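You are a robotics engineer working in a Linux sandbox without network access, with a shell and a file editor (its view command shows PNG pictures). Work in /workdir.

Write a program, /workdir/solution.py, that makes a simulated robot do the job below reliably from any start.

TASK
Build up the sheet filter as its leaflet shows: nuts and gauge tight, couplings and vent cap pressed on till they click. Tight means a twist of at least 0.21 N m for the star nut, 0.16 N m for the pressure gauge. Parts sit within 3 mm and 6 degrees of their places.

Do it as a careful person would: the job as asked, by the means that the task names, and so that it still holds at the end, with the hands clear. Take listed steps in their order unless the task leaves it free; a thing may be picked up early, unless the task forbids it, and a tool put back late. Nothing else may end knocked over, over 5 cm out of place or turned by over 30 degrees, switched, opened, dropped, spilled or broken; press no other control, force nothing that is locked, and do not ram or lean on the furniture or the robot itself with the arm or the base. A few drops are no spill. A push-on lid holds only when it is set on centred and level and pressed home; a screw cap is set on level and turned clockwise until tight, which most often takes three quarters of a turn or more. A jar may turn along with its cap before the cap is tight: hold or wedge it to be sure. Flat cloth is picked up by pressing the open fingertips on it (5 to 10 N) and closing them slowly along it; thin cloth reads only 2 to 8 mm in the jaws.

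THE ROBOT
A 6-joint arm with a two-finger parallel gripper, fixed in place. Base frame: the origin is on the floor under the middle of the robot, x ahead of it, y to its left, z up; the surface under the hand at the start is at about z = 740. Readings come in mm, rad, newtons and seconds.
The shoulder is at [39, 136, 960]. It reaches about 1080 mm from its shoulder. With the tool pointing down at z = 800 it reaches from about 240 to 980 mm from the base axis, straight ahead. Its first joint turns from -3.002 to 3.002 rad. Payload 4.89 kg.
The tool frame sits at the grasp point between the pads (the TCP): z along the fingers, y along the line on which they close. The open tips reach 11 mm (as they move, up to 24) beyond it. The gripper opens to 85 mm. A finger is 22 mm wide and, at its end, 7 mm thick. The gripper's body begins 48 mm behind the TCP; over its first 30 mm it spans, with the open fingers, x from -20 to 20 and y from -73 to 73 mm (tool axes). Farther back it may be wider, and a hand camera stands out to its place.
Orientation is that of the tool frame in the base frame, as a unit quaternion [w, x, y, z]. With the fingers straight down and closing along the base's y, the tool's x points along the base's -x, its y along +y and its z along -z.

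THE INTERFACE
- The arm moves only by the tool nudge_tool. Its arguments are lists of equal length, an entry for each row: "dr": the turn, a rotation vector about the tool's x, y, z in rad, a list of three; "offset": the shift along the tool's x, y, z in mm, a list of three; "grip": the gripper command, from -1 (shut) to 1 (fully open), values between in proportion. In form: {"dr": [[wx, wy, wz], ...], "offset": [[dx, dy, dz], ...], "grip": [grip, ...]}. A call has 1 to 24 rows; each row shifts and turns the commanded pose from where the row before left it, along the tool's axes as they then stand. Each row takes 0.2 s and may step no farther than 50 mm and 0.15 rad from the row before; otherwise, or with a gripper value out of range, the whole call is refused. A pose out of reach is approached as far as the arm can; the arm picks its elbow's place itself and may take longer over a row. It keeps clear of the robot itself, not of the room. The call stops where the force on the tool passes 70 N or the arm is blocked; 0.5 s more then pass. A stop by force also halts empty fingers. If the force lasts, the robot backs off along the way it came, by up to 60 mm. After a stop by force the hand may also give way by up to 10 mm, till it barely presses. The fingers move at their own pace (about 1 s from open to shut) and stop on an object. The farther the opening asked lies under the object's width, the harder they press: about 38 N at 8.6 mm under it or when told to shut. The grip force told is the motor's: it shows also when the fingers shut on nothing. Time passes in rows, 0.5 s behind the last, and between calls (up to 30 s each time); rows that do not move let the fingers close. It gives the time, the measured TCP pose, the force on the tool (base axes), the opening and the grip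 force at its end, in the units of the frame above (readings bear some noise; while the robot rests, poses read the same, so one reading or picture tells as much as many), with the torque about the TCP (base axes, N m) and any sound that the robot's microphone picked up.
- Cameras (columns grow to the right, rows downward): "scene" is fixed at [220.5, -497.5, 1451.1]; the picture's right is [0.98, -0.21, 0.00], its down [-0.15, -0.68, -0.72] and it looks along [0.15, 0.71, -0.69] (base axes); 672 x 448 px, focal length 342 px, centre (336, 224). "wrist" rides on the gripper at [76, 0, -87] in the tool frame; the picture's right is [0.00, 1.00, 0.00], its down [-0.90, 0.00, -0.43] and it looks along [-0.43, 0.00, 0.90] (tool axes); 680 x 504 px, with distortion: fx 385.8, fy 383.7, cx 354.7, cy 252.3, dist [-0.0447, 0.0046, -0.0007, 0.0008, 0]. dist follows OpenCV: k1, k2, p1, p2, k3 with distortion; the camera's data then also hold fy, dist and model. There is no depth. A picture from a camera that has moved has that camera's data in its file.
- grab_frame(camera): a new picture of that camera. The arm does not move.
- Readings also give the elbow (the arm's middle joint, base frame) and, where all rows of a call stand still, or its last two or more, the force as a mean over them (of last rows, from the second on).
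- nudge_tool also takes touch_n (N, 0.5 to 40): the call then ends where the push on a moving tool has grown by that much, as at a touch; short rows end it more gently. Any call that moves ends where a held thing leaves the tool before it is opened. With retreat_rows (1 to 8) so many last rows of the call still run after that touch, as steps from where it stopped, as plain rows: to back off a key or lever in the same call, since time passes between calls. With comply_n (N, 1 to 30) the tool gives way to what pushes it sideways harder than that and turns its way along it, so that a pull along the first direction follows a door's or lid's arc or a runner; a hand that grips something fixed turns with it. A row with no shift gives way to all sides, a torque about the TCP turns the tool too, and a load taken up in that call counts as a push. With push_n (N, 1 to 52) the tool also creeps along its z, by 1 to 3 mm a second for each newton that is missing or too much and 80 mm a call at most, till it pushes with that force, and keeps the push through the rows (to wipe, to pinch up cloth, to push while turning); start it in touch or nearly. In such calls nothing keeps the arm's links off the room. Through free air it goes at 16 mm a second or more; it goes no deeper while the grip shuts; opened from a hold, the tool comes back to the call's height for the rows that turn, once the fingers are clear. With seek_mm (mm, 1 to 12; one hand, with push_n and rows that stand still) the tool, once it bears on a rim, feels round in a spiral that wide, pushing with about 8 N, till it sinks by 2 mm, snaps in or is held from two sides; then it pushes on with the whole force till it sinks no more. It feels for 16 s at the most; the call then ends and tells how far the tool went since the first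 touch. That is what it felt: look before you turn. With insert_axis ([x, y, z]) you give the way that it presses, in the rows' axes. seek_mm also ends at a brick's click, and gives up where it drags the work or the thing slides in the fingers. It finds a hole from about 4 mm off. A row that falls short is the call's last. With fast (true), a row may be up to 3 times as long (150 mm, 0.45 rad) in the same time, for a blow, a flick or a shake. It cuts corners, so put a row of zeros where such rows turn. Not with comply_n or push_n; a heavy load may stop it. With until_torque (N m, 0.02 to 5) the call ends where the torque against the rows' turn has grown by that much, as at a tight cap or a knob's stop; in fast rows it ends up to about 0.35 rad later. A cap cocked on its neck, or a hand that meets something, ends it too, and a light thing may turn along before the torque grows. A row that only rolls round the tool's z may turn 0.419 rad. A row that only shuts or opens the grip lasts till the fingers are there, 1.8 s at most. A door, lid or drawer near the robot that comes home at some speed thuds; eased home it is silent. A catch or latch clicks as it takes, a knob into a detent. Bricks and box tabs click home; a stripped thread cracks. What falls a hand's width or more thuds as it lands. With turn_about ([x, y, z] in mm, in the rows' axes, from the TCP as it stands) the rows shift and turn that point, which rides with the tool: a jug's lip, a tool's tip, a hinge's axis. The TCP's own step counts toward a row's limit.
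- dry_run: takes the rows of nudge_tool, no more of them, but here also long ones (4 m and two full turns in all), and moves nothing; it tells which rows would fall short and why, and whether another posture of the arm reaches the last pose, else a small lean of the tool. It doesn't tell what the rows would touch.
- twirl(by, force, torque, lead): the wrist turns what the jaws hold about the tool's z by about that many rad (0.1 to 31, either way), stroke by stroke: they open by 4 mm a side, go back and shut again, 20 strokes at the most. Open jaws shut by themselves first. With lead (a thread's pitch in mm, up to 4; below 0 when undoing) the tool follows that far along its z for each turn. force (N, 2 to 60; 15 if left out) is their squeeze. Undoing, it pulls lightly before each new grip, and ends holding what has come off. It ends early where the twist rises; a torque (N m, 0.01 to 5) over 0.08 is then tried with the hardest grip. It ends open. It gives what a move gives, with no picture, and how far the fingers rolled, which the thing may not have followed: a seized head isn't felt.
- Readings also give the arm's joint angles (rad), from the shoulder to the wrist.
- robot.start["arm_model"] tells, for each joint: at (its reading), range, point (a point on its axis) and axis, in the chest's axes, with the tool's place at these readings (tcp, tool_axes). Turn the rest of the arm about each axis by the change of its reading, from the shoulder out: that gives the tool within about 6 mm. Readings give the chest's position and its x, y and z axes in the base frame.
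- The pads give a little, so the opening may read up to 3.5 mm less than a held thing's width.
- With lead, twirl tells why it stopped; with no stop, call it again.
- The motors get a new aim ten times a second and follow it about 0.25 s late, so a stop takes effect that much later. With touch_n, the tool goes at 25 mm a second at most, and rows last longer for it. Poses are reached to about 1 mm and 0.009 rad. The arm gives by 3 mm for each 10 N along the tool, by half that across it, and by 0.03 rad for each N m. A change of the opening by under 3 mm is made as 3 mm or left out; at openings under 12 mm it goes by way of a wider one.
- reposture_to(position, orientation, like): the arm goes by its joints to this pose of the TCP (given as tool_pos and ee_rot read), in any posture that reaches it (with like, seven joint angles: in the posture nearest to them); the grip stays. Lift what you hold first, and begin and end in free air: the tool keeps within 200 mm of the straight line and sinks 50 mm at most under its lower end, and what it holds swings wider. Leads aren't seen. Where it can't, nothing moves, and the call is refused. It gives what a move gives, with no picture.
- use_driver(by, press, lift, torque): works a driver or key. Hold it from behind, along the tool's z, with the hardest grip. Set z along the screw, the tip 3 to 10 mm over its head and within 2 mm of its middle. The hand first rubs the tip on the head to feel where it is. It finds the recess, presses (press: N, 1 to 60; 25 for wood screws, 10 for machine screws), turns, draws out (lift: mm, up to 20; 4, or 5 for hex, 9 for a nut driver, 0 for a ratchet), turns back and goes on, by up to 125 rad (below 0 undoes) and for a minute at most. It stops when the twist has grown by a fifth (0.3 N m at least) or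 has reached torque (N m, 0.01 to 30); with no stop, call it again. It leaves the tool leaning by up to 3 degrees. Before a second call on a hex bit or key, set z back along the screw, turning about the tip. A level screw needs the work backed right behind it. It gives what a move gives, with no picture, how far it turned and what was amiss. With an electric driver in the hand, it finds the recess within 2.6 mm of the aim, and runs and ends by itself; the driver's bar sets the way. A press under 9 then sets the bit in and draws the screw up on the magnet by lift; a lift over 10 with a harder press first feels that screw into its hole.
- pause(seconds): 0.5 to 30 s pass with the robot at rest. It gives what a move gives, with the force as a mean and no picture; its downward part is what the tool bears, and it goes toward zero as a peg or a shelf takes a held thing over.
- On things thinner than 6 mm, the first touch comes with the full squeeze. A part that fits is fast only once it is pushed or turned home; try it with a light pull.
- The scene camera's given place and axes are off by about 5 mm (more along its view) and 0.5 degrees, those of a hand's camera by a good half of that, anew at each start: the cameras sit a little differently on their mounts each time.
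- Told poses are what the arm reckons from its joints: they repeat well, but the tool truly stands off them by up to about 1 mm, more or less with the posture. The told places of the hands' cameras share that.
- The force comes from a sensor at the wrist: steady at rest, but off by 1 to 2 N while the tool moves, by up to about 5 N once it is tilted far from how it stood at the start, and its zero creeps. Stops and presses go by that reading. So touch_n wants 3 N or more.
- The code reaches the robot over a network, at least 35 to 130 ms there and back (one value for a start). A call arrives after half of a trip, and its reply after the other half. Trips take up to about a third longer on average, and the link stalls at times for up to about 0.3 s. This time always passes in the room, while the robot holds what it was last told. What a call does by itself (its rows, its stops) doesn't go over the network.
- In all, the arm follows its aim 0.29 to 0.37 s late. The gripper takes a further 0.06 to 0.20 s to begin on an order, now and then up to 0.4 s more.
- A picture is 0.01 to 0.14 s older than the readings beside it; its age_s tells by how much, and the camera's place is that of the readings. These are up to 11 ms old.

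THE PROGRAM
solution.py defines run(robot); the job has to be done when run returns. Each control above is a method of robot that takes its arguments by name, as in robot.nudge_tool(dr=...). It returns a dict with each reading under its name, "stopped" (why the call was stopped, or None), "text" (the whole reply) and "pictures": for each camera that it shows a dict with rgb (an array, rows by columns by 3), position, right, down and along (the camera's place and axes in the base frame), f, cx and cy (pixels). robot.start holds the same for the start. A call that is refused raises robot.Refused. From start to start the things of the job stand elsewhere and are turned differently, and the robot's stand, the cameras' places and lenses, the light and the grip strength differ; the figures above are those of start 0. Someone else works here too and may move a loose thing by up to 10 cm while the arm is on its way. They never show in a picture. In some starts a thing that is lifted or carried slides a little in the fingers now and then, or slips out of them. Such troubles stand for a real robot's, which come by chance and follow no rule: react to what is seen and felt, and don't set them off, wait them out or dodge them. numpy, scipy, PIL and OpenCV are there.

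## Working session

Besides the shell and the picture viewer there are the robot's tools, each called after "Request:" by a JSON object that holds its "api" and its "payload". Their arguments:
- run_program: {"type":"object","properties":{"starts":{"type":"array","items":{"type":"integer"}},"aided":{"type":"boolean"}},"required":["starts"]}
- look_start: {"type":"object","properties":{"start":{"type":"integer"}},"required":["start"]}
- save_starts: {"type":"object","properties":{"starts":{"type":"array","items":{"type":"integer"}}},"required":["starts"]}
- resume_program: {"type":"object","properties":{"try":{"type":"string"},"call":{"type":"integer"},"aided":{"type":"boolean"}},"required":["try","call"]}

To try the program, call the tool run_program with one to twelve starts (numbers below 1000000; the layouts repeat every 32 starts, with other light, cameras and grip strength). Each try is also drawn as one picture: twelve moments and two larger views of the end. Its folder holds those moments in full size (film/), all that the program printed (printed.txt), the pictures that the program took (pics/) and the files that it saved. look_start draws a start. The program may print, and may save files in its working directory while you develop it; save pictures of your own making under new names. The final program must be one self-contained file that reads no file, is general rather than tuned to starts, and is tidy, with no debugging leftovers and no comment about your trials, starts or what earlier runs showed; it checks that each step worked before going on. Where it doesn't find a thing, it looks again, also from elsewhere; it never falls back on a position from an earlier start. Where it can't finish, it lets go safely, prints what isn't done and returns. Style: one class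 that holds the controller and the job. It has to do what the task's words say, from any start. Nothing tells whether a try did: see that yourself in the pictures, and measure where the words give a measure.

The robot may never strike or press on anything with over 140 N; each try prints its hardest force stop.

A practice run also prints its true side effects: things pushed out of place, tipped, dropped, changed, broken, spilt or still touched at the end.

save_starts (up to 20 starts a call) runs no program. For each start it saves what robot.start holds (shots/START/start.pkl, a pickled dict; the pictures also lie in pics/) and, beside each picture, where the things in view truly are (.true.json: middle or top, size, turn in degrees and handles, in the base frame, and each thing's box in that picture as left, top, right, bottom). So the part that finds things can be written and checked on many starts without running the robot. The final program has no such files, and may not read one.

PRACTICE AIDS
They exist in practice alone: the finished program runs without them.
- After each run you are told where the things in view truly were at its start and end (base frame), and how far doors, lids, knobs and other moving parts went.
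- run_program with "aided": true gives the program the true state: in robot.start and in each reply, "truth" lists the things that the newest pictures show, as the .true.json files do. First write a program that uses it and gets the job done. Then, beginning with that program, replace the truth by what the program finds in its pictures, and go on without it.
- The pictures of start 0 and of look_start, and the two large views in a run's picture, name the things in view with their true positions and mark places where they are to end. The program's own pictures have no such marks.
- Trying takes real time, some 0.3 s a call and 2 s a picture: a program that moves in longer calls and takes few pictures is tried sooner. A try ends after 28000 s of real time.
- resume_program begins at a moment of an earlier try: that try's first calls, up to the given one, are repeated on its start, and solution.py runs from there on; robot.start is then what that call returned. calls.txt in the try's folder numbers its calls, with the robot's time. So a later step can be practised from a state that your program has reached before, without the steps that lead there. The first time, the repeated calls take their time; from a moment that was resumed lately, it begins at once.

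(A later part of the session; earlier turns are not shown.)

```bash
cd /workdir && for s in 46 48 51 53 55 56 59 60 63; do echo "== $s"; grep -E "RAISED|^[a-zA-Z].*: |TRAVEL|shove\(|take_stock|thud|crack" runs/033_start$s/log.txt | sed -E 's/ cpu=[0-9.]+//' | cut -c1-190; done; grep -n -B3 -A6 -E "F=\[[^]]*[ -][4-9][0-9]\.[0-9][^]]*\].*stopped|70" runs/033_start53/log.txt | grep -iE -B3 -A5 "force on the tool pass|passed|70 N" | cut -c1-260 | head -30
```

```text
== 46
  take_stock() #48-48 pic23-23 t=83 ->  <leaflet [792.9 578.6 740. ] z[  0   0 100] yaw-45 s0.86>
  put_on(blue plate) #72-73 RAISED the blue plate slipped out of the fingers
blue plate: the blue plate slipped out of the fingers
  shove(<nut [1019.3  431.4  740. ] z[  0   0 100] yaw40 s0.53>) #237-241 pic60-60 t=690 ->  
  set_down([434.5 690.9 765.8] M) #451-452 RAISED the blue coupling slipped out of the fingers
blue coupling: the blue coupling slipped out of the fingers
== 48
  take_stock() #54-54 pic26-26 t=92 ->  <leaflet [734.6 447.4 740. ] z[  0   0 100] yaw-45 s0.77>
  put_on(collar) #196-197 RAISED the collar slipped out of the fingers
collar: the collar slipped out of the fingers
== 51
  take_stock() #50-50 pic24-24 t=91 ->  <leaflet [764.6 549.8 740. ] z[  0   0 100] yaw-45 s0.86>
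== 53
  take_stock() #44-44 pic21-21 t=70 ->  <leaflet [772.4 624.2 740. ] z[  0   0 100] yaw-45 s0.85>
  shove(<blue plate [999.  399.8 740. ] z[  0   0 100] yaw129 s0.95>) #64-69 pic26-26 t=151 ->  
  set_down([323.6 473.3 765.8] M) #449-450 RAISED the blue coupling slipped out of the fingers
blue coupling: the blue coupling slipped out of the fingers
== 55
  take_stock() #54-54 pic26-26 t=92 ->  <leaflet [784.5 456.3 740. ] z[  0   0 100] yaw-45 s0.83>
  set_down([743.6 110.  764.5] M) #136-137 RAISED the blue plate slipped out of the fingers
blue plate: the blue plate slipped out of the fingers
      #215 nudge_tool {} p=[670.1 313.  909.4] F=[ 0.  -0.1  0.1] w=10.3 gf=0.0 stopped in row 14: the held thing left the tool; the commanded pose is heard: thud
  put_on(collar) #214-215 RAISED the collar slipped out of the fingers
collar: the collar slipped out of the fingers
== 56
  take_stock() #52-52 pic25-25 t=90 ->  <leaflet [762.6 559.5 740. ] z[  0   0 100] yaw-44 s0.86>
  put_on(sheet) #93-94 RAISED the sheet slipped out of the fingers
sheet: the sheet slipped out of the fingers
      #224 nudge_tool {} p=[641.4 468.  906.5] F=[0.7 0.2 1. ] w=10.4 gf=0.0 stopped in row 22: the held thing left the tool; the commanded pose is heard: thud
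  put_on(collar) #223-224 RAISED the collar slipped out of the fingers
collar: the collar slipped out of the fingers
== 59
  take_stock() #45-45 pic22-22 t=73 ->  <leaflet [799.5 443.8 740. ] z[  0   0 100] yaw-47 s0.73>
== 60
  take_stock() #54-54 pic26-26 t=91 ->  <leaflet [807.1 436.6 740. ] z[  0   0 100] yaw-45 s0.55>
  shove(<cover [1053.7  151.4  740. ] z[  0   0 100] yaw112 s0.97>) #160-165 pic49-49 t=356 ->  
== 63
  take_stock() #54-54 pic26-26 t=92 ->  <leaflet [763.7 488.  740. ] z[  0   0 100] yaw-44 s0.82>
138-  make_fast(nut) #254-263 pic61-61 t=889 cpu=0.4 ->  
139-  do_step(nut) #241-263 pic58-61 t=889 cpu=4.3 ->  
140-  inspect(<gauge [530.9 823.2 740. ] z[  0   0 100] yaw30 s0.57> 120 M [0. 0. 1.]) #263-267 pic61-63 t=898 cpu=2.1 -> <gauge [530.5 821.9 740. ] z[  0   0 100] yaw30 s0.57> 
141:      #270 nudge_tool {'touch_n': 6} p=[526.8 818.2 780.2] F=[ 1.1 -0.2  0.9] w=48.4 gf=0.0  
142-  take(<gauge [530.5 821.9 740. ] z[  0   0 100] yaw30 s0.57> <G [527.4 818.2 780. ] z[ 17  20 -97] o48 d9.7 p-15 sq0>) #267-271 pic63-63 t=909 cpu=0.1 ->  w=35.6
143-      #273 nudge_tool {'touch_n': 3.5} p=[403.2 721.1 780.3] F=[ 1.2 -0.5  1.2] w=35.6 gf=47.1 stopped in row 8: the force on the tool changed by as much as was aske 
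144-  set_down([403.4 721.2 780. ] M) #271-276 pic63-63 t=917 cpu=0.1 ->  
145-  inspect(<gauge [405.9 725.3 740.9] z[  0   0 100] yaw40 sinf> 120 M [0. 0. 1.]) #276-281 pic63-65 t=922 cpu=1.6 -> <gauge [406.  726.2 740. ] z[  0   0 100] yaw30 sinf> 
146-      #284 nudge_tool {'touch_n': 6} p=[406.  726.8 781.1] F=[ 0.7 -0.6  0.9] w=48.9 gf=0.0  
--
191-      #495 nudge_tool {'touch_n': 4} p=[624.2 396.5 843.2] F=[0.8 0.1 1.1] w=0.0 gf=37.4 stopped in row 7: the force on the tool changed by as much as was aske 
192-  feel_top(blue coupling) #492-495 pic80-80 t=1274 cpu=0.1 -> 4.31 
193-      #496 nudge_tool {'push_n': 28} p=[625.2 397.  841.4] F=[-0.9 -0.5 26.5] w=0.0 gf=37.8  
194:      #497 nudge_tool {'push_n': 40} p=[625.9 397.1 837.8] F=[0.9 0.1 1.9] w=0.0 gf=38.3 stopped in row 3: the force on the tool passed its limit at 70 N (the  heard: snap
195-  make_fast(blue coupling) #490-498 pic80-80 t=1278 cpu=0.1 ->  
196-  do_step(blue coupling) #441-498 pic69-80 t=1278 cpu=14.2 ->  
197-  inspect(<red coupling [534.5 885.1 750.3] z[98 17  0] yaw100 s0.45> 120 M [0. 0. 1.]) #498-502 pic80-82 t=1286 cpu=1.7 -> <red coupling [532.5 884.7 750.3] z[98 17  0] yaw100 s0.45> 
198-      #506 nudge_tool {'touch_n': 6} p=[522.6 883.5 765.8] F=[1.6 0.4 0.6] w=33.5 gf=0.0  
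199:  take(<red coupling [532.5 884.7 750.3] z[98 17  0] yaw100 s0.45> <G [522.3 882.9 766.1] z[ 70  12 -71] o34 d6.4 p-135 sq0>) #502-507 pic82-82 t=1299 cpu=0.1 ->  w=21.3
```

View /workdir/runs/033_start53/film.png

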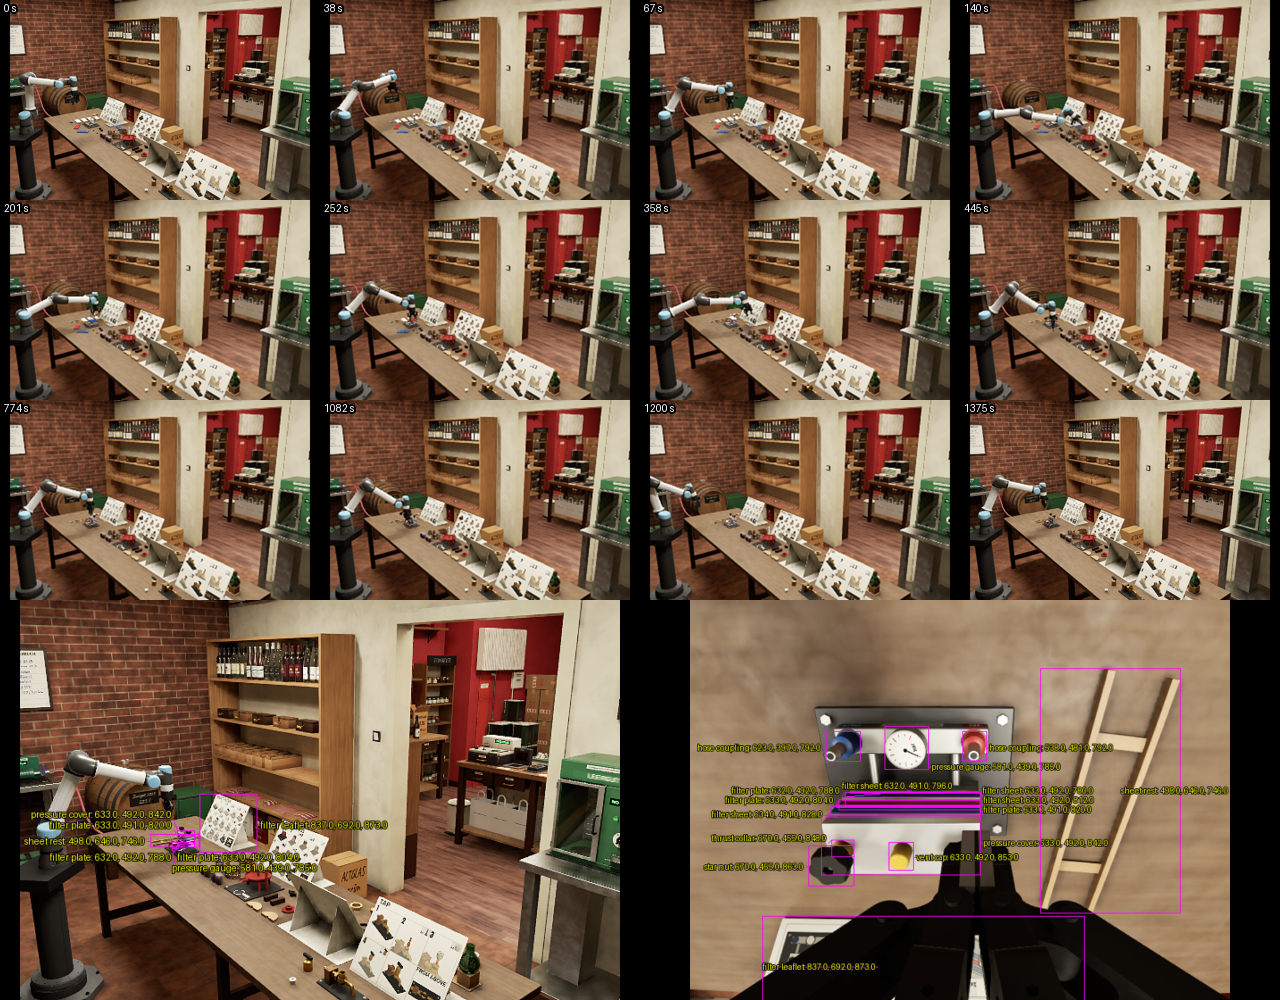

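```bash
cd /workdir && wc -l src/*.py && cat mk.sh && cat src/a_shapes.py
```

```text
  152 src/a_shapes.py
  339 src/b_vision.py
  181 src/c_arm.py
  697 src/d_job.py
 1369 total
# mk.sh -> development build with tracing;  mk.sh inject -> with practice drops;  mk.sh final -> clean build
case "$1" in final) X="";; inject) X="dev/wrap.py dev/inject.py";; *) X="dev/wrap.py";; esac
cat src/[a-z]_*.py $X > solution.py
python -c "import ast;ast.parse(open('solution.py').read())" && wc solution.py
"""Builds up the sheet filter as its leaflet shows. Lengths are in mm, angles in rad."""
from collections import namedtuple
from contextlib import suppress
from itertools import combinations, product

import cv2
import numpy as np
from scipy.spatial.transform import Rotation

UP = np.array([0.0, 0.0, 1.0])
TABLE = 740.0


# ---------------------------------------------------------------- geometry

def turn(rotvec):
    return Rotation.from_rotvec(rotvec).as_matrix()


def rotvec(axes):
    return Rotation.from_matrix(axes).as_rotvec()


def heading(angle):
    return np.stack([np.cos(angle), np.sin(angle), np.zeros_like(angle)], -1)


def bearing(vector):
    return np.arctan2(vector[..., 1], vector[..., 0])


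def length(vector):
    return np.linalg.norm(vector, axis=-1)


def ramp(value, low, high):
    return np.clip((value - low) / (high - low), 0, 1)


def ring(x, y, z, radius, count=32, hole=False, ripple=0.0):
    """Points of a circle, or with ripple of a six-lobed star, each with the normal that leads off the face."""
    angle = (np.arange(count) + 0.5) * 2 * np.pi / count
    out = heading(angle - np.arctan2(6 * ripple * np.sin(6 * angle), radius))
    points = [x, y, z] + (radius - ripple * np.cos(6 * angle))[:, None] * heading(angle)
    return np.hstack([points, -out if hole else out])


def oblong(x, y, z, long, wide, gap=2.5):
    """Points of a rectangle, each with the normal that leads off the face."""
    rows = []
    for out, reach, side in zip(heading(np.arange(4) * np.pi / 2), [long, wide] * 2, [wide, long] * 2):
        for along in np.linspace(2 - side / 2, side / 2 - 2, round(side / gap)):
            rows.append([*([x, y, z] + out * reach / 2 + np.cross(UP, out) * along), *out])
    return np.array(rows)


# ---------------------------------------------------------------- the parts

# A part's frame has its origin in the middle of its foot and z up, as the part sits in the filter.
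# width, grip: how wide and at what height the jaws take it; bite: how far the tips go past that height;
# squeeze: how far under the width the jaws are sent; cues: (tint, radius) of the patches that give it away;
# profile: (radius, top) of each cylinder from the foot up; face: (outer radius, inner radius, height) of the edges
# seen from above; bores: (radius, height) of openings; rests: tilts in degrees in which it can lie.
Shape = namedtuple("Shape", "height width grip bite squeeze cues profile face bores rests ripple",
                   defaults=[(), (), (), (), (), 0])
COUPLING = Shape(44, 21, 11, 6, 9, (), [(10.4, 21), (3.3, 44)], (4.3, 3, 43.5), [(5, 0)], (0, 90))
SHAPES = {
    "sheet": Shape(4, 52, 2, 3.5, 3),
    "blue plate": Shape(12, 52, 6, 3.5, 9),
    "red plate": Shape(12, 52, 6, 3.5, 9),
    "cover": Shape(14, 52, 7, 3.5, 9),
    "collar": Shape(9, 19.3, 4.5, 3.5, 9, [("yellow", 9), ("dark", 4.5)], [(9.65, 9)], (9.55, 4.4, 9),
                    [(4.4, 0), (4.4, 9)], (0, 90)),
    "nut": Shape(20, 28.7, 14, 7, 9, [("black", 15), ("dark", 12)], [(9, 8), (14.8, 20)], (14, 3.8, 20),
                 [(4, 0), (4, 20)], (0, 53, 90, 180), 1.2),
    "gauge": Shape(30, 35.4, 22, 5, 9, [("white", 15)], [(10.4, 14), (17.7, 30)], (16.3, 1.45, 30),
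                   [(4, 0)], (0, 64, 90, 180)),
    "vent cap": Shape(18, 16, 9, 3.5, 6, [("yellow", 9)], [(8, 18)], (7.1, 0, 16), [(4, 0)], (0, 90, 180)),
    "blue coupling": COUPLING._replace(cues=[("blue", 11)]),
    "red coupling": COUPLING._replace(cues=[("red", 11)]),
}
FLAT_LENGTH, HOLE_SPACING = 130.0, 104.0
FLAT_RIM = oblong(0, 0, 0, FLAT_LENGTH, 52)
FLAT_FACE = np.vstack([FLAT_RIM, ring(52, 0, 0, 4.9, hole=True), ring(-52, 0, 0, 4.9, hole=True)])

# The filter's frame has its origin on the table between the rods, x from the red port's side to the blue one's,
# and y away from the manifold.
BASE_EDGES = np.vstack([oblong(0, -28, 7.2, 198, 147.3, 6), oblong(0, -74, 29.2, 147, 25, 6),
                        oblong(0, 0, 37.2, 128.8, 51, 6), ring(60, -74, 31, 12.5, 20), ring(-60, -74, 31, 12.5, 20)])
BASE_MARKS = np.vstack([ring(52, 0, 128, 3.3), ring(-52, 0, 128, 3.3), ring(60, -74, 44, 4.1, 20),
                        ring(-60, -74, 44, 4.1, 20), ring(0, -74, 39.4, 3, 12)])
BASE_BLOCKS = [(0, -28, 199, 149, 7.5), (0, 0, 129, 51, 38), (0, -74, 147, 25, 31), (0, -74, 8, 8, 40)] + [
    (side * x, *rest) for side in (1, -1) for x, *rest in (
        (52, 0, 8, 8, 128), (60, -74, 10, 10, 44), (42, -44, 7, 38, 20), (88, 34, 12, 12, 11), (88, -90, 12, 12, 11))]
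Part = namedtuple("Part", "kind place axes score")


def rims(shape):
    """The circles of a turned part, the top face's last."""
    rows, low = [], 0
    for radius, top in shape.profile:
        ripple = shape.ripple * (top == shape.height)
        rows += [ring(0, 0, z, radius, round(3.3 * radius), ripple=ripple) for z in (low, top)]
        low = top
    return rows


def top_face(shape, holes=True):
    """The edges that show from above."""
    if not shape.profile:
        return (FLAT_FACE if holes else FLAT_RIM) + [0, 0, shape.height, 0, 0, 0]
    outer, inner, z = shape.face
    return np.vstack([ring(0, 0, z, outer, 48, ripple=shape.ripple)] + [ring(0, 0, z, inner, 20, True)] * (holes and inner > 0))


def hull(shape):
    """Points that span the part."""
    if shape.profile:
        return np.vstack(rims(shape))[::4, :3]
    return np.array(list(product(np.linspace(-65, 65, 17), np.linspace(-26, 26, 5), (0, shape.height))))


def middle_of(part):
    """The point of a part's axis at which the jaws take it."""
    return part.place + SHAPES[part.kind].grip * part.axes[:, 2]


def in_hand(part, place, axes):
    """The part in the frame of a tool with that pose."""
    return part._replace(place=(part.place - place) @ axes, axes=axes.T @ part.axes)


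def levelled(part):
    """The part set level on the table."""
    return part._replace(place=np.array([*part.place[:2], TABLE]), axes=turn(UP * bearing(part.axes[:, 0])))


def upturned(part):
    """The part with its foot where its top is."""
    return part._replace(place=part.place + SHAPES[part.kind].height * part.axes[:, 2], axes=part.axes * [1, -1, -1])


def is_on_edge(part):
    return not SHAPES[part.kind].profile and abs(part.axes[2, 1]) > 0.8


def settled(part):
    """The part as it must lie if it is nearly level, or nearly on the table."""
    if part.axes[2, 2] > 0.998:
        part = part._replace(axes=turn(UP * bearing(part.axes[:, 0])))
    aloft = part.place[2] + (hull(SHAPES[part.kind]) @ part.axes[2]).min() - TABLE
    return part._replace(place=part.place - aloft * UP) if aloft < 2.5 else part
```

```bash
cd /workdir && cat src/b_vision.py
```

```text
# ---------------------------------------------------------------- pictures

View = namedtuple("View", "origin axes camera soft tints weight")
Fit = namedtuple("Fit", "place axes hits mount")
CELL, ZONE_CORNER, ZONE_CELLS = 2.0, np.array([-620.0, -420.0, 0.0]), (600, 400)


def tints(rgb):
    """How much each pixel looks red, blue, yellow, white, black and dark, in 64ths, against the table's wood."""
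    log = np.log(cv2.GaussianBlur(rgb, (0, 0), 0.6) + 12)
    colour = np.stack([log[..., 0] - log[..., 1], log[..., 1] - log[..., 2], log[..., 1]], -1)
    wood = colour[(np.abs(colour[..., :2] - 0.2).max(-1) < 0.12) & (colour[..., 2] > 4.2)]
    wood = np.median(wood, 0) if len(wood) > 5000 else np.float32([0.2, 0.2, 4.9])
    warm, gold, light = np.moveaxis(colour - wood, -1, 0)
    blue = ramp(-warm - gold, 0.55, 0.75)
    grey = ramp(-warm - gold, 0.12, 0.25) * (1 - blue)
    found = {"red": ramp(warm - np.maximum(gold, 0), 0.17, 0.35), "blue": blue,
             "yellow": ramp(gold - 0.5 * np.maximum(warm, 0), 0.12, 0.3), "white": grey * ramp(light, -0.2, 0.1),
             "black": np.maximum(grey * ramp(-light, -0.1, 0.2), ramp(-light, 0.8, 1.2)), "dark": 5.7 - log.max(-1)}
    return {name: np.uint8(np.clip(64 * image + 0.5, 0, 255)) for name, image in found.items()}


def shade(view, tint):
    return view.tints[tint] / np.float32(64)


def make_view(picture, mount):
    """A wrist picture without its distortion; weight is zero on the open fingers and toward the horizon."""
    size = picture["rgb"].shape[1::-1]
    camera = np.array([[picture["f"], 0, picture["cx"]], [0, picture.get("fy", picture["f"]), picture["cy"]], [0, 0, 1]])
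    maps = cv2.initUndistortRectifyMap(camera, np.array(picture.get("dist", np.zeros(5)), float), None, camera, size,
                                       cv2.CV_32FC1)
    rgb = cv2.remap(picture["rgb"], *maps, cv2.INTER_CUBIC, borderMode=cv2.BORDER_REPLICATE).astype(np.float32)
    axes = np.column_stack([picture["right"], picture["down"], picture["along"]])
    rays = np.dstack([*np.meshgrid(*map(np.arange, size)), np.ones(size[::-1])]) @ np.linalg.inv(camera).T
    weight = ramp(-(rays @ axes[2]) / length(rays), 0.35, 0.6) * ((rays[..., 1] < 0.12) | (np.abs(rays[..., 0]) < 0.28))
    view = View(np.array(picture["position"], float), axes, camera, np.sqrt(rgb + 4), tints(rgb), np.float32(weight))
    return remount(view, mount)


def remount(view, mount):
    return view._replace(origin=view.origin + view.axes @ mount[:3], axes=view.axes @ turn(mount[3:6]))


def project(view, points):
    local = (points - view.origin) @ view.axes @ view.camera.T
    return np.clip(local[..., :2] / np.maximum(local[..., 2:], 1.0), -5000, 5000)


def unproject(view, pixel, height):
    ray = view.axes @ np.linalg.solve(view.camera, [*pixel, 1])
    return view.origin + ray * (height - view.origin[2]) / min(ray[2], -1e-3)


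def lookup(image, pixels, how=cv2.INTER_LINEAR):
    rows = np.float32(pixels).reshape(-1, pixels.shape[-2], 2)
    return cv2.remap(image, rows, None, how).reshape(pixels.shape[:-1] + image.shape[2:])


def best_views(views, place, radius, count=3):
    """The views that show the place and most of what is round it, the fullest and sharpest first."""
    around = place + ring(0, 0, 0, radius, 12)[:, :3]
    shown = np.array([lookup(view.weight, project(view, around)).mean() for view in views])
    merit = shown ** 3 / [length(view.origin - place) for view in views]
    return [views[k] for k in np.argsort(-merit)[:count] if shown[k] > 0.7]


def mosaic(views, tint, frame, height):
    """The mean of a tint over the views, on a level plane round the filter, and how much the views weigh there."""
    total = 0
    for view in views:
        plane = np.column_stack([CELL * frame.axes[:, :2], frame.place + frame.axes @ ZONE_CORNER + height * UP - view.origin])
        total += cv2.warpPerspective(cv2.merge([shade(view, tint) * view.weight, view.weight]),
                                     view.camera @ view.axes.T @ plane, ZONE_CELLS, flags=cv2.WARP_INVERSE_MAP + 1)
    return total[..., 0] / (total[..., 1] + 1e-9), total[..., 1]


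def patches(views, tint, radius, frame, top):
    """Places up to a height at which the views agree on a round patch of the tint, the clearest first."""
    heights, contrast = np.arange(4.0, top, 4.0), []
    for height in heights:
        mean, weight = mosaic(views, tint, frame, height)
        seen = np.float32(weight > 0.05)
        inner, outer = (cv2.GaussianBlur(mean * seen, (0, 0), blur) / (cv2.GaussianBlur(seen, (0, 0), blur) + 1e-6)
                        for blur in (0.5 * radius / CELL, 1.4 * radius / CELL))
        contrast.append((inner - outer) * ramp(weight, 0.7, 1.4) - 0.0005 * height)
    best, level = np.max(contrast, 0), np.argmax(contrast, 0)
    rows, columns = np.nonzero((best > 0.11) & (best == cv2.dilate(best, np.ones((int(radius) // 2 * 2 + 3,) * 2))))
    local = ZONE_CORNER + np.column_stack([CELL * columns, CELL * rows, heights[level[rows, columns]]])
    return (frame.place + local @ frame.axes.T)[np.argsort(-best[rows, columns])]


def find_edges(view, points, tangents, normals, span):
    """Pixels of the first clear edge met along each normal, the normals in the picture, and which were found."""
    at = project(view, points)
    along = project(view, points + tangents) - at
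    across = along[:, ::-1] * [1, -1] / (length(along)[:, None] + 1e-9)
    scale = np.sum((project(view, points + normals) - at) * across, 1)
    across *= np.sign(scale)[:, None]
    reach = np.clip(np.abs(scale) * span, 2.0, 30.0)
    steps = np.arange(-reach.max() - 1, reach.max() + 1.01, 0.25)
    line = at[:, None] + steps[None, :, None] * across[:, None]
    profile = sum(lookup(view.soft, line + k * across[:, None, ::-1] * [1, -1], cv2.INTER_CUBIC) for k in (-1, 0, 1)) / 3
    slope = length(np.gradient(cv2.GaussianBlur(profile, (13, 1), 2.0), axis=1)) * 4
    middle = slope[:, 1:-1] * (np.abs(steps[1:-1]) <= reach[:, None])
    peak = (middle >= slope[:, :-2]) & (middle > slope[:, 2:]) & (middle > 0.3)
    peak &= middle >= 0.4 * (middle * peak).max(1, keepdims=True)
    i, k = np.arange(len(at)), peak.argmax(1) + 1
    left, top, right = slope[i, k - 1], slope[i, k], slope[i, k + 1]
    shift = steps[k] + 0.125 * np.clip((left - right) / np.minimum(left - 2 * top + right, -1e-6), -1, 1)
    inside = np.all((at > 4) & (at < np.array(view.weight.shape[::-1]) - 5), 1)
    return at + shift[:, None] * across, across, peak.any(1) & inside


def solve(residual, x, spread, scale):
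    """Robust Gauss-Newton fit of x, which the given spreads hold near zero."""
    for _ in range(4):
        r = residual(x)
        jacobian = np.column_stack([(residual(x + step) - r) * 1e3 for step in np.diag(spread * 1e-3)])
        weight = 1 / (1 + (r / scale) ** 2) ** 2
        normal = jacobian.T @ (jacobian * weight[:, None]) + np.eye(len(x))
        x = x - spread * np.linalg.solve(normal, jacobian.T @ (r * weight) + x / spread)
    return x


def fit_outline(views, outline, place, axes, spread, spans):
    """Lays an outline on the pictures' edges, looking as far as each span in turn. As far as spread lets each, it
    fits the shift (3), the turn (3), the outline's growth and, if spread goes on, the camera's mount (6)."""
    spread = np.array(spread, float) + 1e-6
    x = np.zeros(len(spread))

    def posed(x):
        turned = axes @ turn(x[3:6])
        normals = outline[:, 3:] @ turned.T
        return place + axes @ x[:3] + outline[:, :3] @ turned.T + x[6] * normals, turned[:, 2], normals

    def mounted(x):
        return [remount(view, x[7:]) for view in views] if len(x) > 7 else views

    def residual(x):
        points = posed(x)[0]
        return np.concatenate([np.sum((project(view, points) - edges) * across, 1) * clear
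                               for view, (edges, across, clear) in zip(mounted(x), found)])

    for span in spans:
        points, up, normals = posed(x)
        found = [find_edges(view, points, np.cross(up, normals), normals, span) for view in mounted(x)]
        x = solve(residual, x, spread, max(0.8, 0.6 * span * views[0].camera[0, 0] / length(place - views[0].origin)))
    hits = np.concatenate([clear for _, _, clear in found]) & (np.abs(residual(x)) < 1.0)
    return Fit(place + axes @ x[:3], axes @ turn(x[3:6]), hits.mean(), x[7:])


def edge_field(soft):
    """Per pixel the doubled direction of the colour's change as a complex number, of size 1 on a clear edge."""
    soft = cv2.GaussianBlur(soft, (0, 0), 0.8)
    change = cv2.Sobel(soft, -1, 1, 0, scale=1 / 8) + 1j * cv2.Sobel(soft, -1, 0, 1, scale=1 / 8)
    strength = np.sum(np.abs(change) ** 2, -1)
    return np.sum(change ** 2, -1) / (cv2.dilate(strength, np.ones((3, 3))) + 0.1)


def edge_marks(view, points, tangents):
    """The pixels of edge points, and the factors that turn the edge field there into agreement."""
    at = project(view, points)
    along = (project(view, points + tangents) - at) @ [1, 1j]
    return at, -(np.conj(along) / (np.abs(along) + 1e-9)) ** 2


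def find_base(view):
    """The filter's frame from its red and blue disc, or None."""
    discs = []
    for tint in ("red", "blue"):
        _, _, stats, middles = cv2.connectedComponentsWithStats(np.uint8(shade(view, tint) * view.weight > 0.4))
        discs.append([unproject(view, middle, TABLE + 31) for area, middle in zip(stats[:, 4], middles) if 30 < area < 2500])
    fits = []
    for red, blue in product(*discs):
        if abs(length(blue - red) - 120) < 14:
            axes = turn(UP * bearing(blue - red))
            fits.append(fit_outline([view], BASE_EDGES, (red + blue) / 2 - axes @ [0, -74, 31], axes,
                                    [8, 8, 4, 0, 0, 0.08, 0.3], (12, 7, 4, 2)))
    return max((fit for fit in fits if fit.hits > 0.5), key=lambda fit: fit.hits, default=None)


def find_leaflet(views, frame):
    """The middle of the leaflet's front edge on the table, and its axes."""
    white, weight = mosaic(views, "white", frame, 0)
    best = None
    for angle in np.radians(np.arange(-6, 6.1, 1)):
        local = turn(UP * angle)
        columns, rows, _ = np.moveaxis((np.dstack([*np.meshgrid(*[np.arange(-115, 116)] * 2), np.zeros((231, 231))]) @ local), -1, 0)
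        inner, outer = (np.abs(columns) < 105) & (rows > 0) & (rows < 8), (np.abs(columns) < 113) & (rows > -4) & (rows < 8)
        score = cv2.filter2D(white * (weight > 0.3), -1, np.float32(2.5 * inner - 1.5 * outer) / inner.sum())
        row, column = np.unravel_index(score.argmax(), score.shape)
        if best is None or score.max() > best.score:
            place = frame.place + frame.axes @ (ZONE_CORNER + [CELL * column, CELL * row, 0])
            best = Part("leaflet", place, frame.axes @ local, score.max())
    return best


def dark_spots(view, count=80):
    """The rays to the clearest small dark spots of a picture, each so long that it sinks by 1."""
    spots = 0
    for blur in (2, 3.2, 5):
        dark = cv2.GaussianBlur(shade(view, "dark"), (0, 0), blur)
        xx, yy, xy = (cv2.Sobel(dark, -1, *order, scale=blur ** 2 / 4) for order in ((2, 0), (0, 2), (1, 1)))
        spots = np.maximum(spots, -(xx + yy) / 2 - np.hypot((xx - yy) / 2, xy))
    rows, columns = np.nonzero((spots > 0.02) & (spots == cv2.dilate(spots, np.ones((9, 9)))) & (view.weight > 0))
    rays = np.column_stack([columns, rows, np.ones(len(rows))]) @ (view.axes @ np.linalg.inv(view.camera)).T
    return (rays / -rays[:, 2:])[np.argsort(-spots[rows, columns])[:count]]


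def is_facing(normal, sight):
    return np.vecdot(normal, sight) > 0.35 * length(sight)


def guess_faces(view, top):
    """Poses of a flat part's face, up to a height, that put its holes on two dark spots and its rim on edges."""
    field = edge_field(cv2.GaussianBlur(view.soft, (0, 0), 3))
    field, rim, guesses = cv2.merge([field.real, -field.imag]), FLAT_RIM[::3], []
    pitch, roll = np.radians(np.arange(-48, 49, 6)), np.radians(np.arange(-90, 91, 10))[:, None]
    rise, run = HOLE_SPACING * np.sin(pitch), HOLE_SPACING * np.cos(pitch)
    for a, b in combinations(dark_spots(view), 2):
        along, aside = b @ (b - a) / length(b - a), np.cross(b, b - a)[2] / length(b - a)
        depth = (rise * along + np.sqrt(np.maximum(run ** 2 - (rise * aside) ** 2, 0))) / length(b - a)
        holes = view.origin + np.array([depth[:, None] * a, (depth - rise)[:, None] * b])
        holes = holes[:, (holes[..., 2].min(0) > TABLE - 8) & (holes[..., 2].max(0) < TABLE + top), None]
        if not holes.size:
            continue
        places, x = holes.mean(0), (holes[1] - holes[0]) / length(holes[1] - holes[0])[..., None]
        level = heading(bearing(x) + np.pi / 2)
        y = level * np.cos(roll) + np.cross(x, level) * np.sin(roll)
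        frames = np.stack(np.broadcast_arrays(x, y, np.cross(x, y)), -2)
        at, factor = edge_marks(view, places[:, None] + rim[:, :3] @ frames, np.cross(UP, rim[:, 3:]) @ frames)
        agreement = np.vecdot(lookup(field, at), np.stack([factor.real, factor.imag], -1)).mean(-1)
        agreement *= is_facing(frames[..., 2, :], view.origin - places)
        i, j = np.unravel_index(agreement.argmax(), agreement.shape)
        guesses.append(Part("face", places[i, 0], frames[i, j].T, agreement[i, j]))
    return sorted((guess for guess in guesses if guess.score > 0.3), key=lambda guess: -guess.score)[:8]


def find_flats(views, top):
    """Sheets, plates and the cover, level or leaning, as far as two views or more show their face."""
    found = []
    for view in views:
        for guess in guess_faces(view, top):
            if any(length(guess.place - part.place) < 25 and part.score > 0.85 for part in found):
                continue
            fit = fit_outline([view], FLAT_FACE, guess.place, guess.axes, [5, 5, 15, 0.25, 0.15, 0.05, 0.3], (7, 5, 3, 2, 1))
            facing = [other for other in views if is_facing(fit.axes[:, 2], other.origin - fit.place)]
            seen = best_views(facing, fit.place, 45)
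            if len(seen) < 2 or fit.hits < 0.45:
                continue
            fit = fit_outline(seen, FLAT_FACE, fit.place, fit.axes, [3, 3, 4, 0.15, 0.05, 0.03, 0.3], (4, 2.5, 1.5, 1))
            kind = flat_kind(seen, fit)
            if fit.hits > 0.6:
                found.append(settled(Part(kind, fit.place - SHAPES[kind].height * fit.axes[:, 2], fit.axes, fit.hits)))
    return found


def flat_kind(views, fit):
    """Plates tell by their colour, the cover by its nipple."""
    face = fit.place + oblong(0, 0, 0, 80, 40, 8)[:, :3] @ fit.axes.T
    for tint in ("blue", "red"):
        if np.mean([lookup(shade(view, tint), project(view, face)) for view in views]) > 0.3:
            return tint + " plate"
    nipple = fit.place + np.vstack([ring(0, 0, z, 3, 8) for z in (2, 6, 10)])[:, :3] @ fit.axes.T
    contrast = [length(lookup(view.soft, project(view, nipple)) - np.median(lookup(view.soft, project(view, face)), 0))
                for view in views]
    return "cover" if np.mean(contrast) > 2.5 else "sheet"


def close_up(view, place):
    """The view turned toward a place and scaled to 0.7 mm a pixel there, with its edge field as the picture."""
    along = (place - view.origin) / length(place - view.origin)
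    axes = view.axes @ Rotation.align_vectors([along @ view.axes], [UP])[0].as_matrix()
    focal = length(place - view.origin) / 0.7
    camera = np.array([[focal, 0, 70], [0, focal, 70], [0, 0, 1]])
    soft = cv2.warpPerspective(view.soft, camera @ axes.T @ view.axes @ np.linalg.inv(view.camera), (141, 141),
                               flags=cv2.INTER_CUBIC, borderMode=cv2.BORDER_REPLICATE)
    return view._replace(axes=axes, camera=camera, soft=edge_field(soft))


def seen_edges(shape, circles, eye):
    """The points and tangents of a turned part's rims and flanks that show broadside from eye, in the part's frame."""
    rows = [np.hstack([circles[:, :3], np.cross(UP, circles[:, 3:])])]
    radii, tops = np.array(shape.profile).T
    for radius, low, top in zip(radii, [0, *tops], tops):
        for flank in radius * heading(bearing(eye) + np.array([-1, 1]) * np.arccos(min(radius / length(eye[:2]), 1))):
            rows.append([[*flank[:2], z, *UP] for z in np.arange(low + 1, top, 1.8)])
    rows = np.vstack(rows)
    ray = rows[:, None, :3] + np.arange(1.5, 40, 1.5)[:, None] * eye / length(eye)
    solid = np.array([0, *(radii - 0.4), 0])
    solid[-2] -= shape.ripple
    hidden = length(ray[..., :2]) < solid[np.searchsorted([0.2, *(tops - 0.2)], ray[..., 2])]
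    return np.hsplit(rows[~hidden.any(1) & (abs(rows[:, 3:] @ eye) < 0.8 * length(eye))], 2)


def match_turned(views, kind, place, floors):
    """The pose near a place, out of those in which a turned part can lie, that explains the most edges. Edges that
    all run one way count for nothing."""
    shape = SHAPES[kind]
    middle, place = shape.grip * UP, np.array([*place[:2], max(place[2] - 3, TABLE + 10)])
    circles = np.vstack(rims(shape) + [ring(0, 0, z, radius, 14) for radius, z in shape.bores])
    crops = [close_up(view, place) for view in views]
    windows = [np.lib.stride_tricks.sliding_window_view(crop.soft, (41, 41)) for crop in crops]
    places = place + np.stack(np.meshgrid(*[np.arange(-9.6, 9.7, 0.8)] * 2, np.arange(-11, 11.1)), -1).reshape(-1, 3)
    shifts = [np.clip(np.rint(project(crop, places)).astype(int) - 50, 0, 40) for crop in crops]
    above_floor = places[:, 2] - TABLE - lift_needed(places[:, None] * [1, 1, 0] + TABLE * UP, 0, floors, 0)
    best, most = None, -np.inf
    for tilt in shape.rests:
        yaws = np.arange(0, 360, 10) if tilt % 180 else np.arange(0, 60 if shape.ripple else 1, 10)
        for yaw in yaws:
            axes = Rotation.from_euler("ZYZ", [yaw, tilt, 30], degrees=True).as_matrix()
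            total, count = 0, 0
            for crop, window, shift in zip(crops, windows, shifts):
                points, tangents = seen_edges(shape, circles, (crop.origin - place) @ axes + middle)
                at, factor = edge_marks(crop, place + (points - middle) @ axes.T, tangents @ axes.T)
                columns, rows = np.clip(np.rint(at).astype(int) - 20, 0, 100).T
                factor -= factor.mean()
                total += np.tensordot(factor, window[rows, columns], 1).real[shift[:, 1], shift[:, 0]]
                count += np.vdot(factor, factor).real
            aloft = above_floor + ((hull(shape) - middle) @ axes[2]).min()
            merit = (total / count - 0.08 * ramp(aloft, 1.5, 3) - (aloft < -1.5 - shape.ripple) - 0.2) * np.sqrt(count)
            k = merit.argmax()
            if merit[k] > most:
                best, most = Part(kind, places[k] - axes @ middle, axes, total[k] / count - 2 / np.sqrt(count)), merit[k]
    return best


def find_turned(views, kind, place, boxes):
    """The turned part near a place, scored by its edges and its colour, if two views show the place."""
    shape, seen = SHAPES[kind], best_views(views, place, 18)
    if len(seen) < 2:
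        return None
    part = match_turned(seen, kind, place, [block for block in boxes if min(block[2:4]) > 5.5])
    body = middle_of(part) + np.array(list(product((-0.22, 0, 0.22), repeat=3))) * shape.width
    colour = max(np.mean(lookup(shade(view, shape.cues[0][0]), project(view, body))) for view in seen)
    return settled(part._replace(score=part.score + 0.2 * min(colour, 0.6)))
```

```bash
cd /workdir && cat src/c_arm.py
```

```text
# ---------------------------------------------------------------- the arm and what is in its way

PIVOT, MAST = np.array([60.0, 0.0, 960.0]), np.array([-95.0, -172.0, 960.0])
UPPER_ARM, FOREARM, SIDE_STEP, WRIST_LINK, HAND = 425.0, 392.0, 134.0, 100.0, 242.0
STRETCH, ROLL_LIMIT, CAMERA = 813.0, 2.97, np.array([76.0, 0.0, -87.0])
Posture = namedtuple("Posture", "azimuth distance height pitch lean roll")


def hand_axes(yaw, tilt=0.0):
    """Tool axes with x toward yaw and the fingers down, then tilted about the closing line to point toward yaw."""
    ahead, tilt = heading(np.asarray(yaw + 0.0 * tilt)), np.asarray(tilt + 0.0 * yaw)[..., None]
    x, z = ahead * np.cos(tilt) + UP * np.sin(tilt), ahead * np.sin(tilt) - UP * np.cos(tilt)
    return np.stack([x, np.cross(z, x), z], -1)


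def tip_reach(opening):
    return np.sqrt(57.1 ** 2 - (opening / 2 - 4.9) ** 2) - 32.0


def posture_of(place, axes):
    """The arm's azimuth, the wrist's distance and height from the shoulder, and the hand's pitch, lean and roll."""
    x, z = axes[..., 0], axes[..., 2]
    wrist = place - HAND * z - PIVOT
    azimuth = bearing(wrist) - np.arcsin(np.minimum(SIDE_STEP / length(wrist[..., :2]), 1))
    ahead = heading(azimuth)
    pitch = np.arctan2(np.vecdot(z, ahead), -z[..., 2])
    link = -ahead * np.cos(pitch)[..., None] - UP * np.sin(pitch)[..., None]
    joint = wrist + WRIST_LINK * link
    return Posture(azimuth, np.vecdot(joint, ahead), joint[..., 2], pitch, np.arcsin(np.vecdot(z, np.cross(UP, ahead))),
                   np.arctan2(np.vecdot(np.cross(link, x), z), np.vecdot(link, x)))


def axes_of(posture):
    ahead = heading(posture.azimuth)
    pitch, lean, roll = (angle[..., None] for angle in posture[3:])
    link = -np.cos(pitch) * ahead - np.sin(pitch) * UP
    z = np.cos(lean) * (np.sin(pitch) * ahead - np.cos(pitch) * UP) + np.sin(lean) * np.cross(UP, ahead)
    x = np.cos(roll) * link + np.sin(roll) * np.cross(z, link)
    return np.stack([x, np.cross(z, x), z], -1)


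def elbow_of(posture):
    """The elbow's distance and height from the shoulder."""
    span = np.hypot(posture.distance, posture.height)
    rise = np.arctan2(posture.height, posture.distance) + np.arccos(
        np.clip((UPPER_ARM ** 2 + span ** 2 - FOREARM ** 2) / (2 * UPPER_ARM * span), -1, 1))
    return UPPER_ARM * np.cos(rise), UPPER_ARM * np.sin(rise)


def clear_of_body(posture):
    """Whether the arm keeps off its own shoulder and off the mast on its stand."""
    ahead = heading(posture.azimuth)
    along, aside = ahead @ (MAST - PIVOT), np.cross(UP, ahead) @ (MAST - PIVOT)
    gap = np.hypot(np.maximum(np.minimum(elbow_of(posture)[0], 0) - along, 0), aside - np.clip(aside, 0, 140))
    return (gap > 125) & (posture.distance > 150)


def within_reach(places, axes):
    posture = posture_of(places, axes)
    return (np.hypot(posture.distance, posture.height) < STRETCH) & (abs(posture.roll) < ROLL_LIMIT) & clear_of_body(posture)


def hand_balls(opening):
    """The gripper and its camera as balls (x, y, z, radius) in the tool's frame."""
    half, tip = opening / 2, tip_reach(opening)
    finger = [(x, half + y, tip - z, 0) for x, y, z in product((-11, 0, 11), (0, 7.5), (0, 12, 24))]
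    finger += [(x, y, z, radius) for x in (-8, 8) for y, z, radius in (
        (half + 7, tip - 28, 4), (half + 5, tip - 36, 6), (half + 14, tip - 38, 6), (half + 22, tip - 50, 9),
        (half + 16, tip - 62, 10), (half / 2 + 38, -62, 11), (half / 8 + 54, -78, 13), (0, -62, 13), (28, -66, 13))]
    body = [(0, 0, z, 40) for z in (-120, -155, -195)] + [(0, 0, -242, 48), (50, 0, -112, 14)]
    boxes = [(79, 8, -96, 18), (-46, 10, -95, 16)]
    return np.array(finger + boxes + [(x, -y, z, radius) for x, y, z, radius in finger + boxes] + body)


def robot_balls(places, axes, opening, load=()):
    """The hand, the points of its load and the arm's links as balls, for each of many poses."""
    hand = np.vstack([hand_balls(opening), *([*point, 0] for point in load)])
    posture = posture_of(places, axes)
    ahead = heading(posture.azimuth)
    left, (out, up) = np.cross(UP, ahead), elbow_of(posture)
    upper = out[:, None] * ahead + up[:, None] * UP
    elbow, wrist = PIVOT + upper, PIVOT + posture.distance[:, None] * ahead + posture.height[:, None] * UP
    links = [(wrist + side * left, radius) for side, radius in ((0, 74), (65, 68), (SIDE_STEP, 64))]
    links += [(elbow + side * left, 78) for side in (0, 70, 140)]
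    links += [(elbow + (wrist - elbow) * share, 72) for share in np.linspace(0.12, 0.88, 8)]
    links += [(PIVOT + 138 * left + upper * share, 72) for share in np.linspace(0.5, 0.9, 5)]
    centres = np.concatenate([places[:, None] + hand[:, :3] @ np.swapaxes(axes, 1, 2),
                              np.stack([centre for centre, _ in links], 1)], 1)
    return centres, np.concatenate([hand[:, 3], [radius for _, radius in links]])


def box(frame, x, y, long, wide, top):
    """An upright block on the table: its middle, the direction and half of its length, half its width, its top."""
    middle = frame.place + frame.axes @ [x, y, 0]
    return middle[:2], heading(bearing(frame.axes[:, 0]))[:2], long / 2, wide / 2, TABLE + top


def part_boxes(part):
    """Blocks that cover a part as it lies: a leaning one in slices."""
    shape = SHAPES[part.kind]
    points = hull(shape)
    along = part.axes[:, 2 if shape.profile and abs(part.axes[2, 2]) < 0.9 else 0]
    frame = Part(part.kind, part.place * [1, 1, 0] + TABLE * UP, turn(UP * bearing(along)), 0)
    slices = [points] if shape.profile else [points[abs(points[:, 0] - x) < 17] for x in np.linspace(-48.75, 48.75, 4)]
    if part.kind == "cover":
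        slices.append(ring(0, 0, 25, 4, 4)[:, :3])
    boxes = []
    for piece in slices:
        local = (part.place + piece @ part.axes.T - frame.place) @ frame.axes
        low, high = local.min(0), local.max(0)
        boxes.append(box(frame, *(low + high)[:2] / 2, *(high - low)[:2], high[2]))
    return boxes


def beyond(points, block):
    """How far points lie past a block's ends and sides; below 0 between them."""
    middle, along, half_long, half_wide, _ = block
    return abs((points[..., :2] - middle) @ np.array([along, [-along[1], along[0]]]).T) - [half_long, half_wide]


def gap_to(points, block):
    """The level distance of points from a block."""
    return length(np.maximum(beyond(points, block), 0))


def hindrance(points, shifts, boxes):
    """How much deeper than now the points would stand in any of the blocks after each shift."""
    def depth(points, block):
        return np.minimum(2 - beyond(points, block).max(-1), block[-1] - points[..., 2]).max(-1).clip(0)

    near = [block for block in boxes if gap_to(points, block).min() < length(shifts).max()]
    return np.max([depth(points + shifts[..., None, :], block) - depth(points, block) for block in near] + [0 * shifts[..., 0]], 0)


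def lift_needed(centres, radii, boxes, margin):
    """How far each set of balls has to rise to clear the table and the blocks by the margin; below 0 if it does."""
    radii = np.broadcast_to(radii + margin, centres.shape[:-1])
    sunk = radii - centres[..., 2]
    lift = TABLE + sunk
    for block in boxes:
        middle, _, half_long, half_wide, top = block
        near = (top + sunk > 0) & (abs(centres[..., 0] - middle[0]) < half_long + half_wide + radii)
        gap, radius = gap_to(centres[near], block), radii[near]
        above = top + sunk[near] - radius + np.sqrt(np.maximum(radius ** 2 - gap ** 2, 0))
        lift[near] = np.maximum(lift[near], np.where(gap <= radius, above, -np.inf))
    return lift.max(-1)


def holds_of(part):
    """Where the jaws can close on a part, the usual place first: the middle and width there, the hand's roll about the
    part's x, how far the tips go past the middle, and the points of each side that the pads can meet."""
    shape = SHAPES[part.kind]
    if shape.profile:
        lows = [0] + [top for _, top in shape.profile]
        sides = [np.linspace(low, top, 12)[None, :, None] * UP for low, top in zip(lows, lows[1:])]
        usual = np.searchsorted(lows, shape.grip) - 1
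        holds = [(shape.grip * UP, shape.width, 0, shape.bite, sides[usual])]
        return holds + [((lows[-1] - 6) * UP, 2 * shape.profile[-1][0], 0, shape.bite, sides[-1])] * int(usual < len(sides) - 1)
    sides = np.array(list(product(np.linspace(-60, 60, 31), (-26, 26), np.linspace(0, shape.height, 4))))
    sides, slope = np.array([sides[sides[:, 1] == y] for y in (-26, 26)]), np.arctan2(part.axes[2, 1], part.axes[2, 2])
    rolls = [0] + [roll for roll in (-slope / 3, -slope / 1.5, -slope) if 0.05 < abs(roll) < 0.6]
    return [(shape.grip * UP, shape.width * np.cos(roll) + shape.height * abs(np.sin(roll)), roll,
             shape.bite + 26 * abs(np.sin(roll)), sides) for roll in rolls]


def tilts_for(held, moves):
    """The tilts at which a held part can be set down so as to stand upright after so many moves. An upturned flat
    part that is held near its end is stood on the other one, leaning so that it falls on its foot."""
    if moves < 2:
        return [0] * moves
    if SHAPES[held.kind].profile:
        return [np.pi / 2, -np.pi / 2]
    return [1.3, -1.3] if held.axes[2, 2] > 0 and middle_of(held)[2] > 40 else []


def grip_depth(sides, width, place, axes):
    """How deep the sides of a part lie within the pads, for tool poses in the part's frame."""
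    local = (sides[:, None] - place[:, None]) @ axes
    return np.minimum(11 - abs(local[..., 0]), tip_reach(width) - local[..., 2]).max(2).min(0)
```

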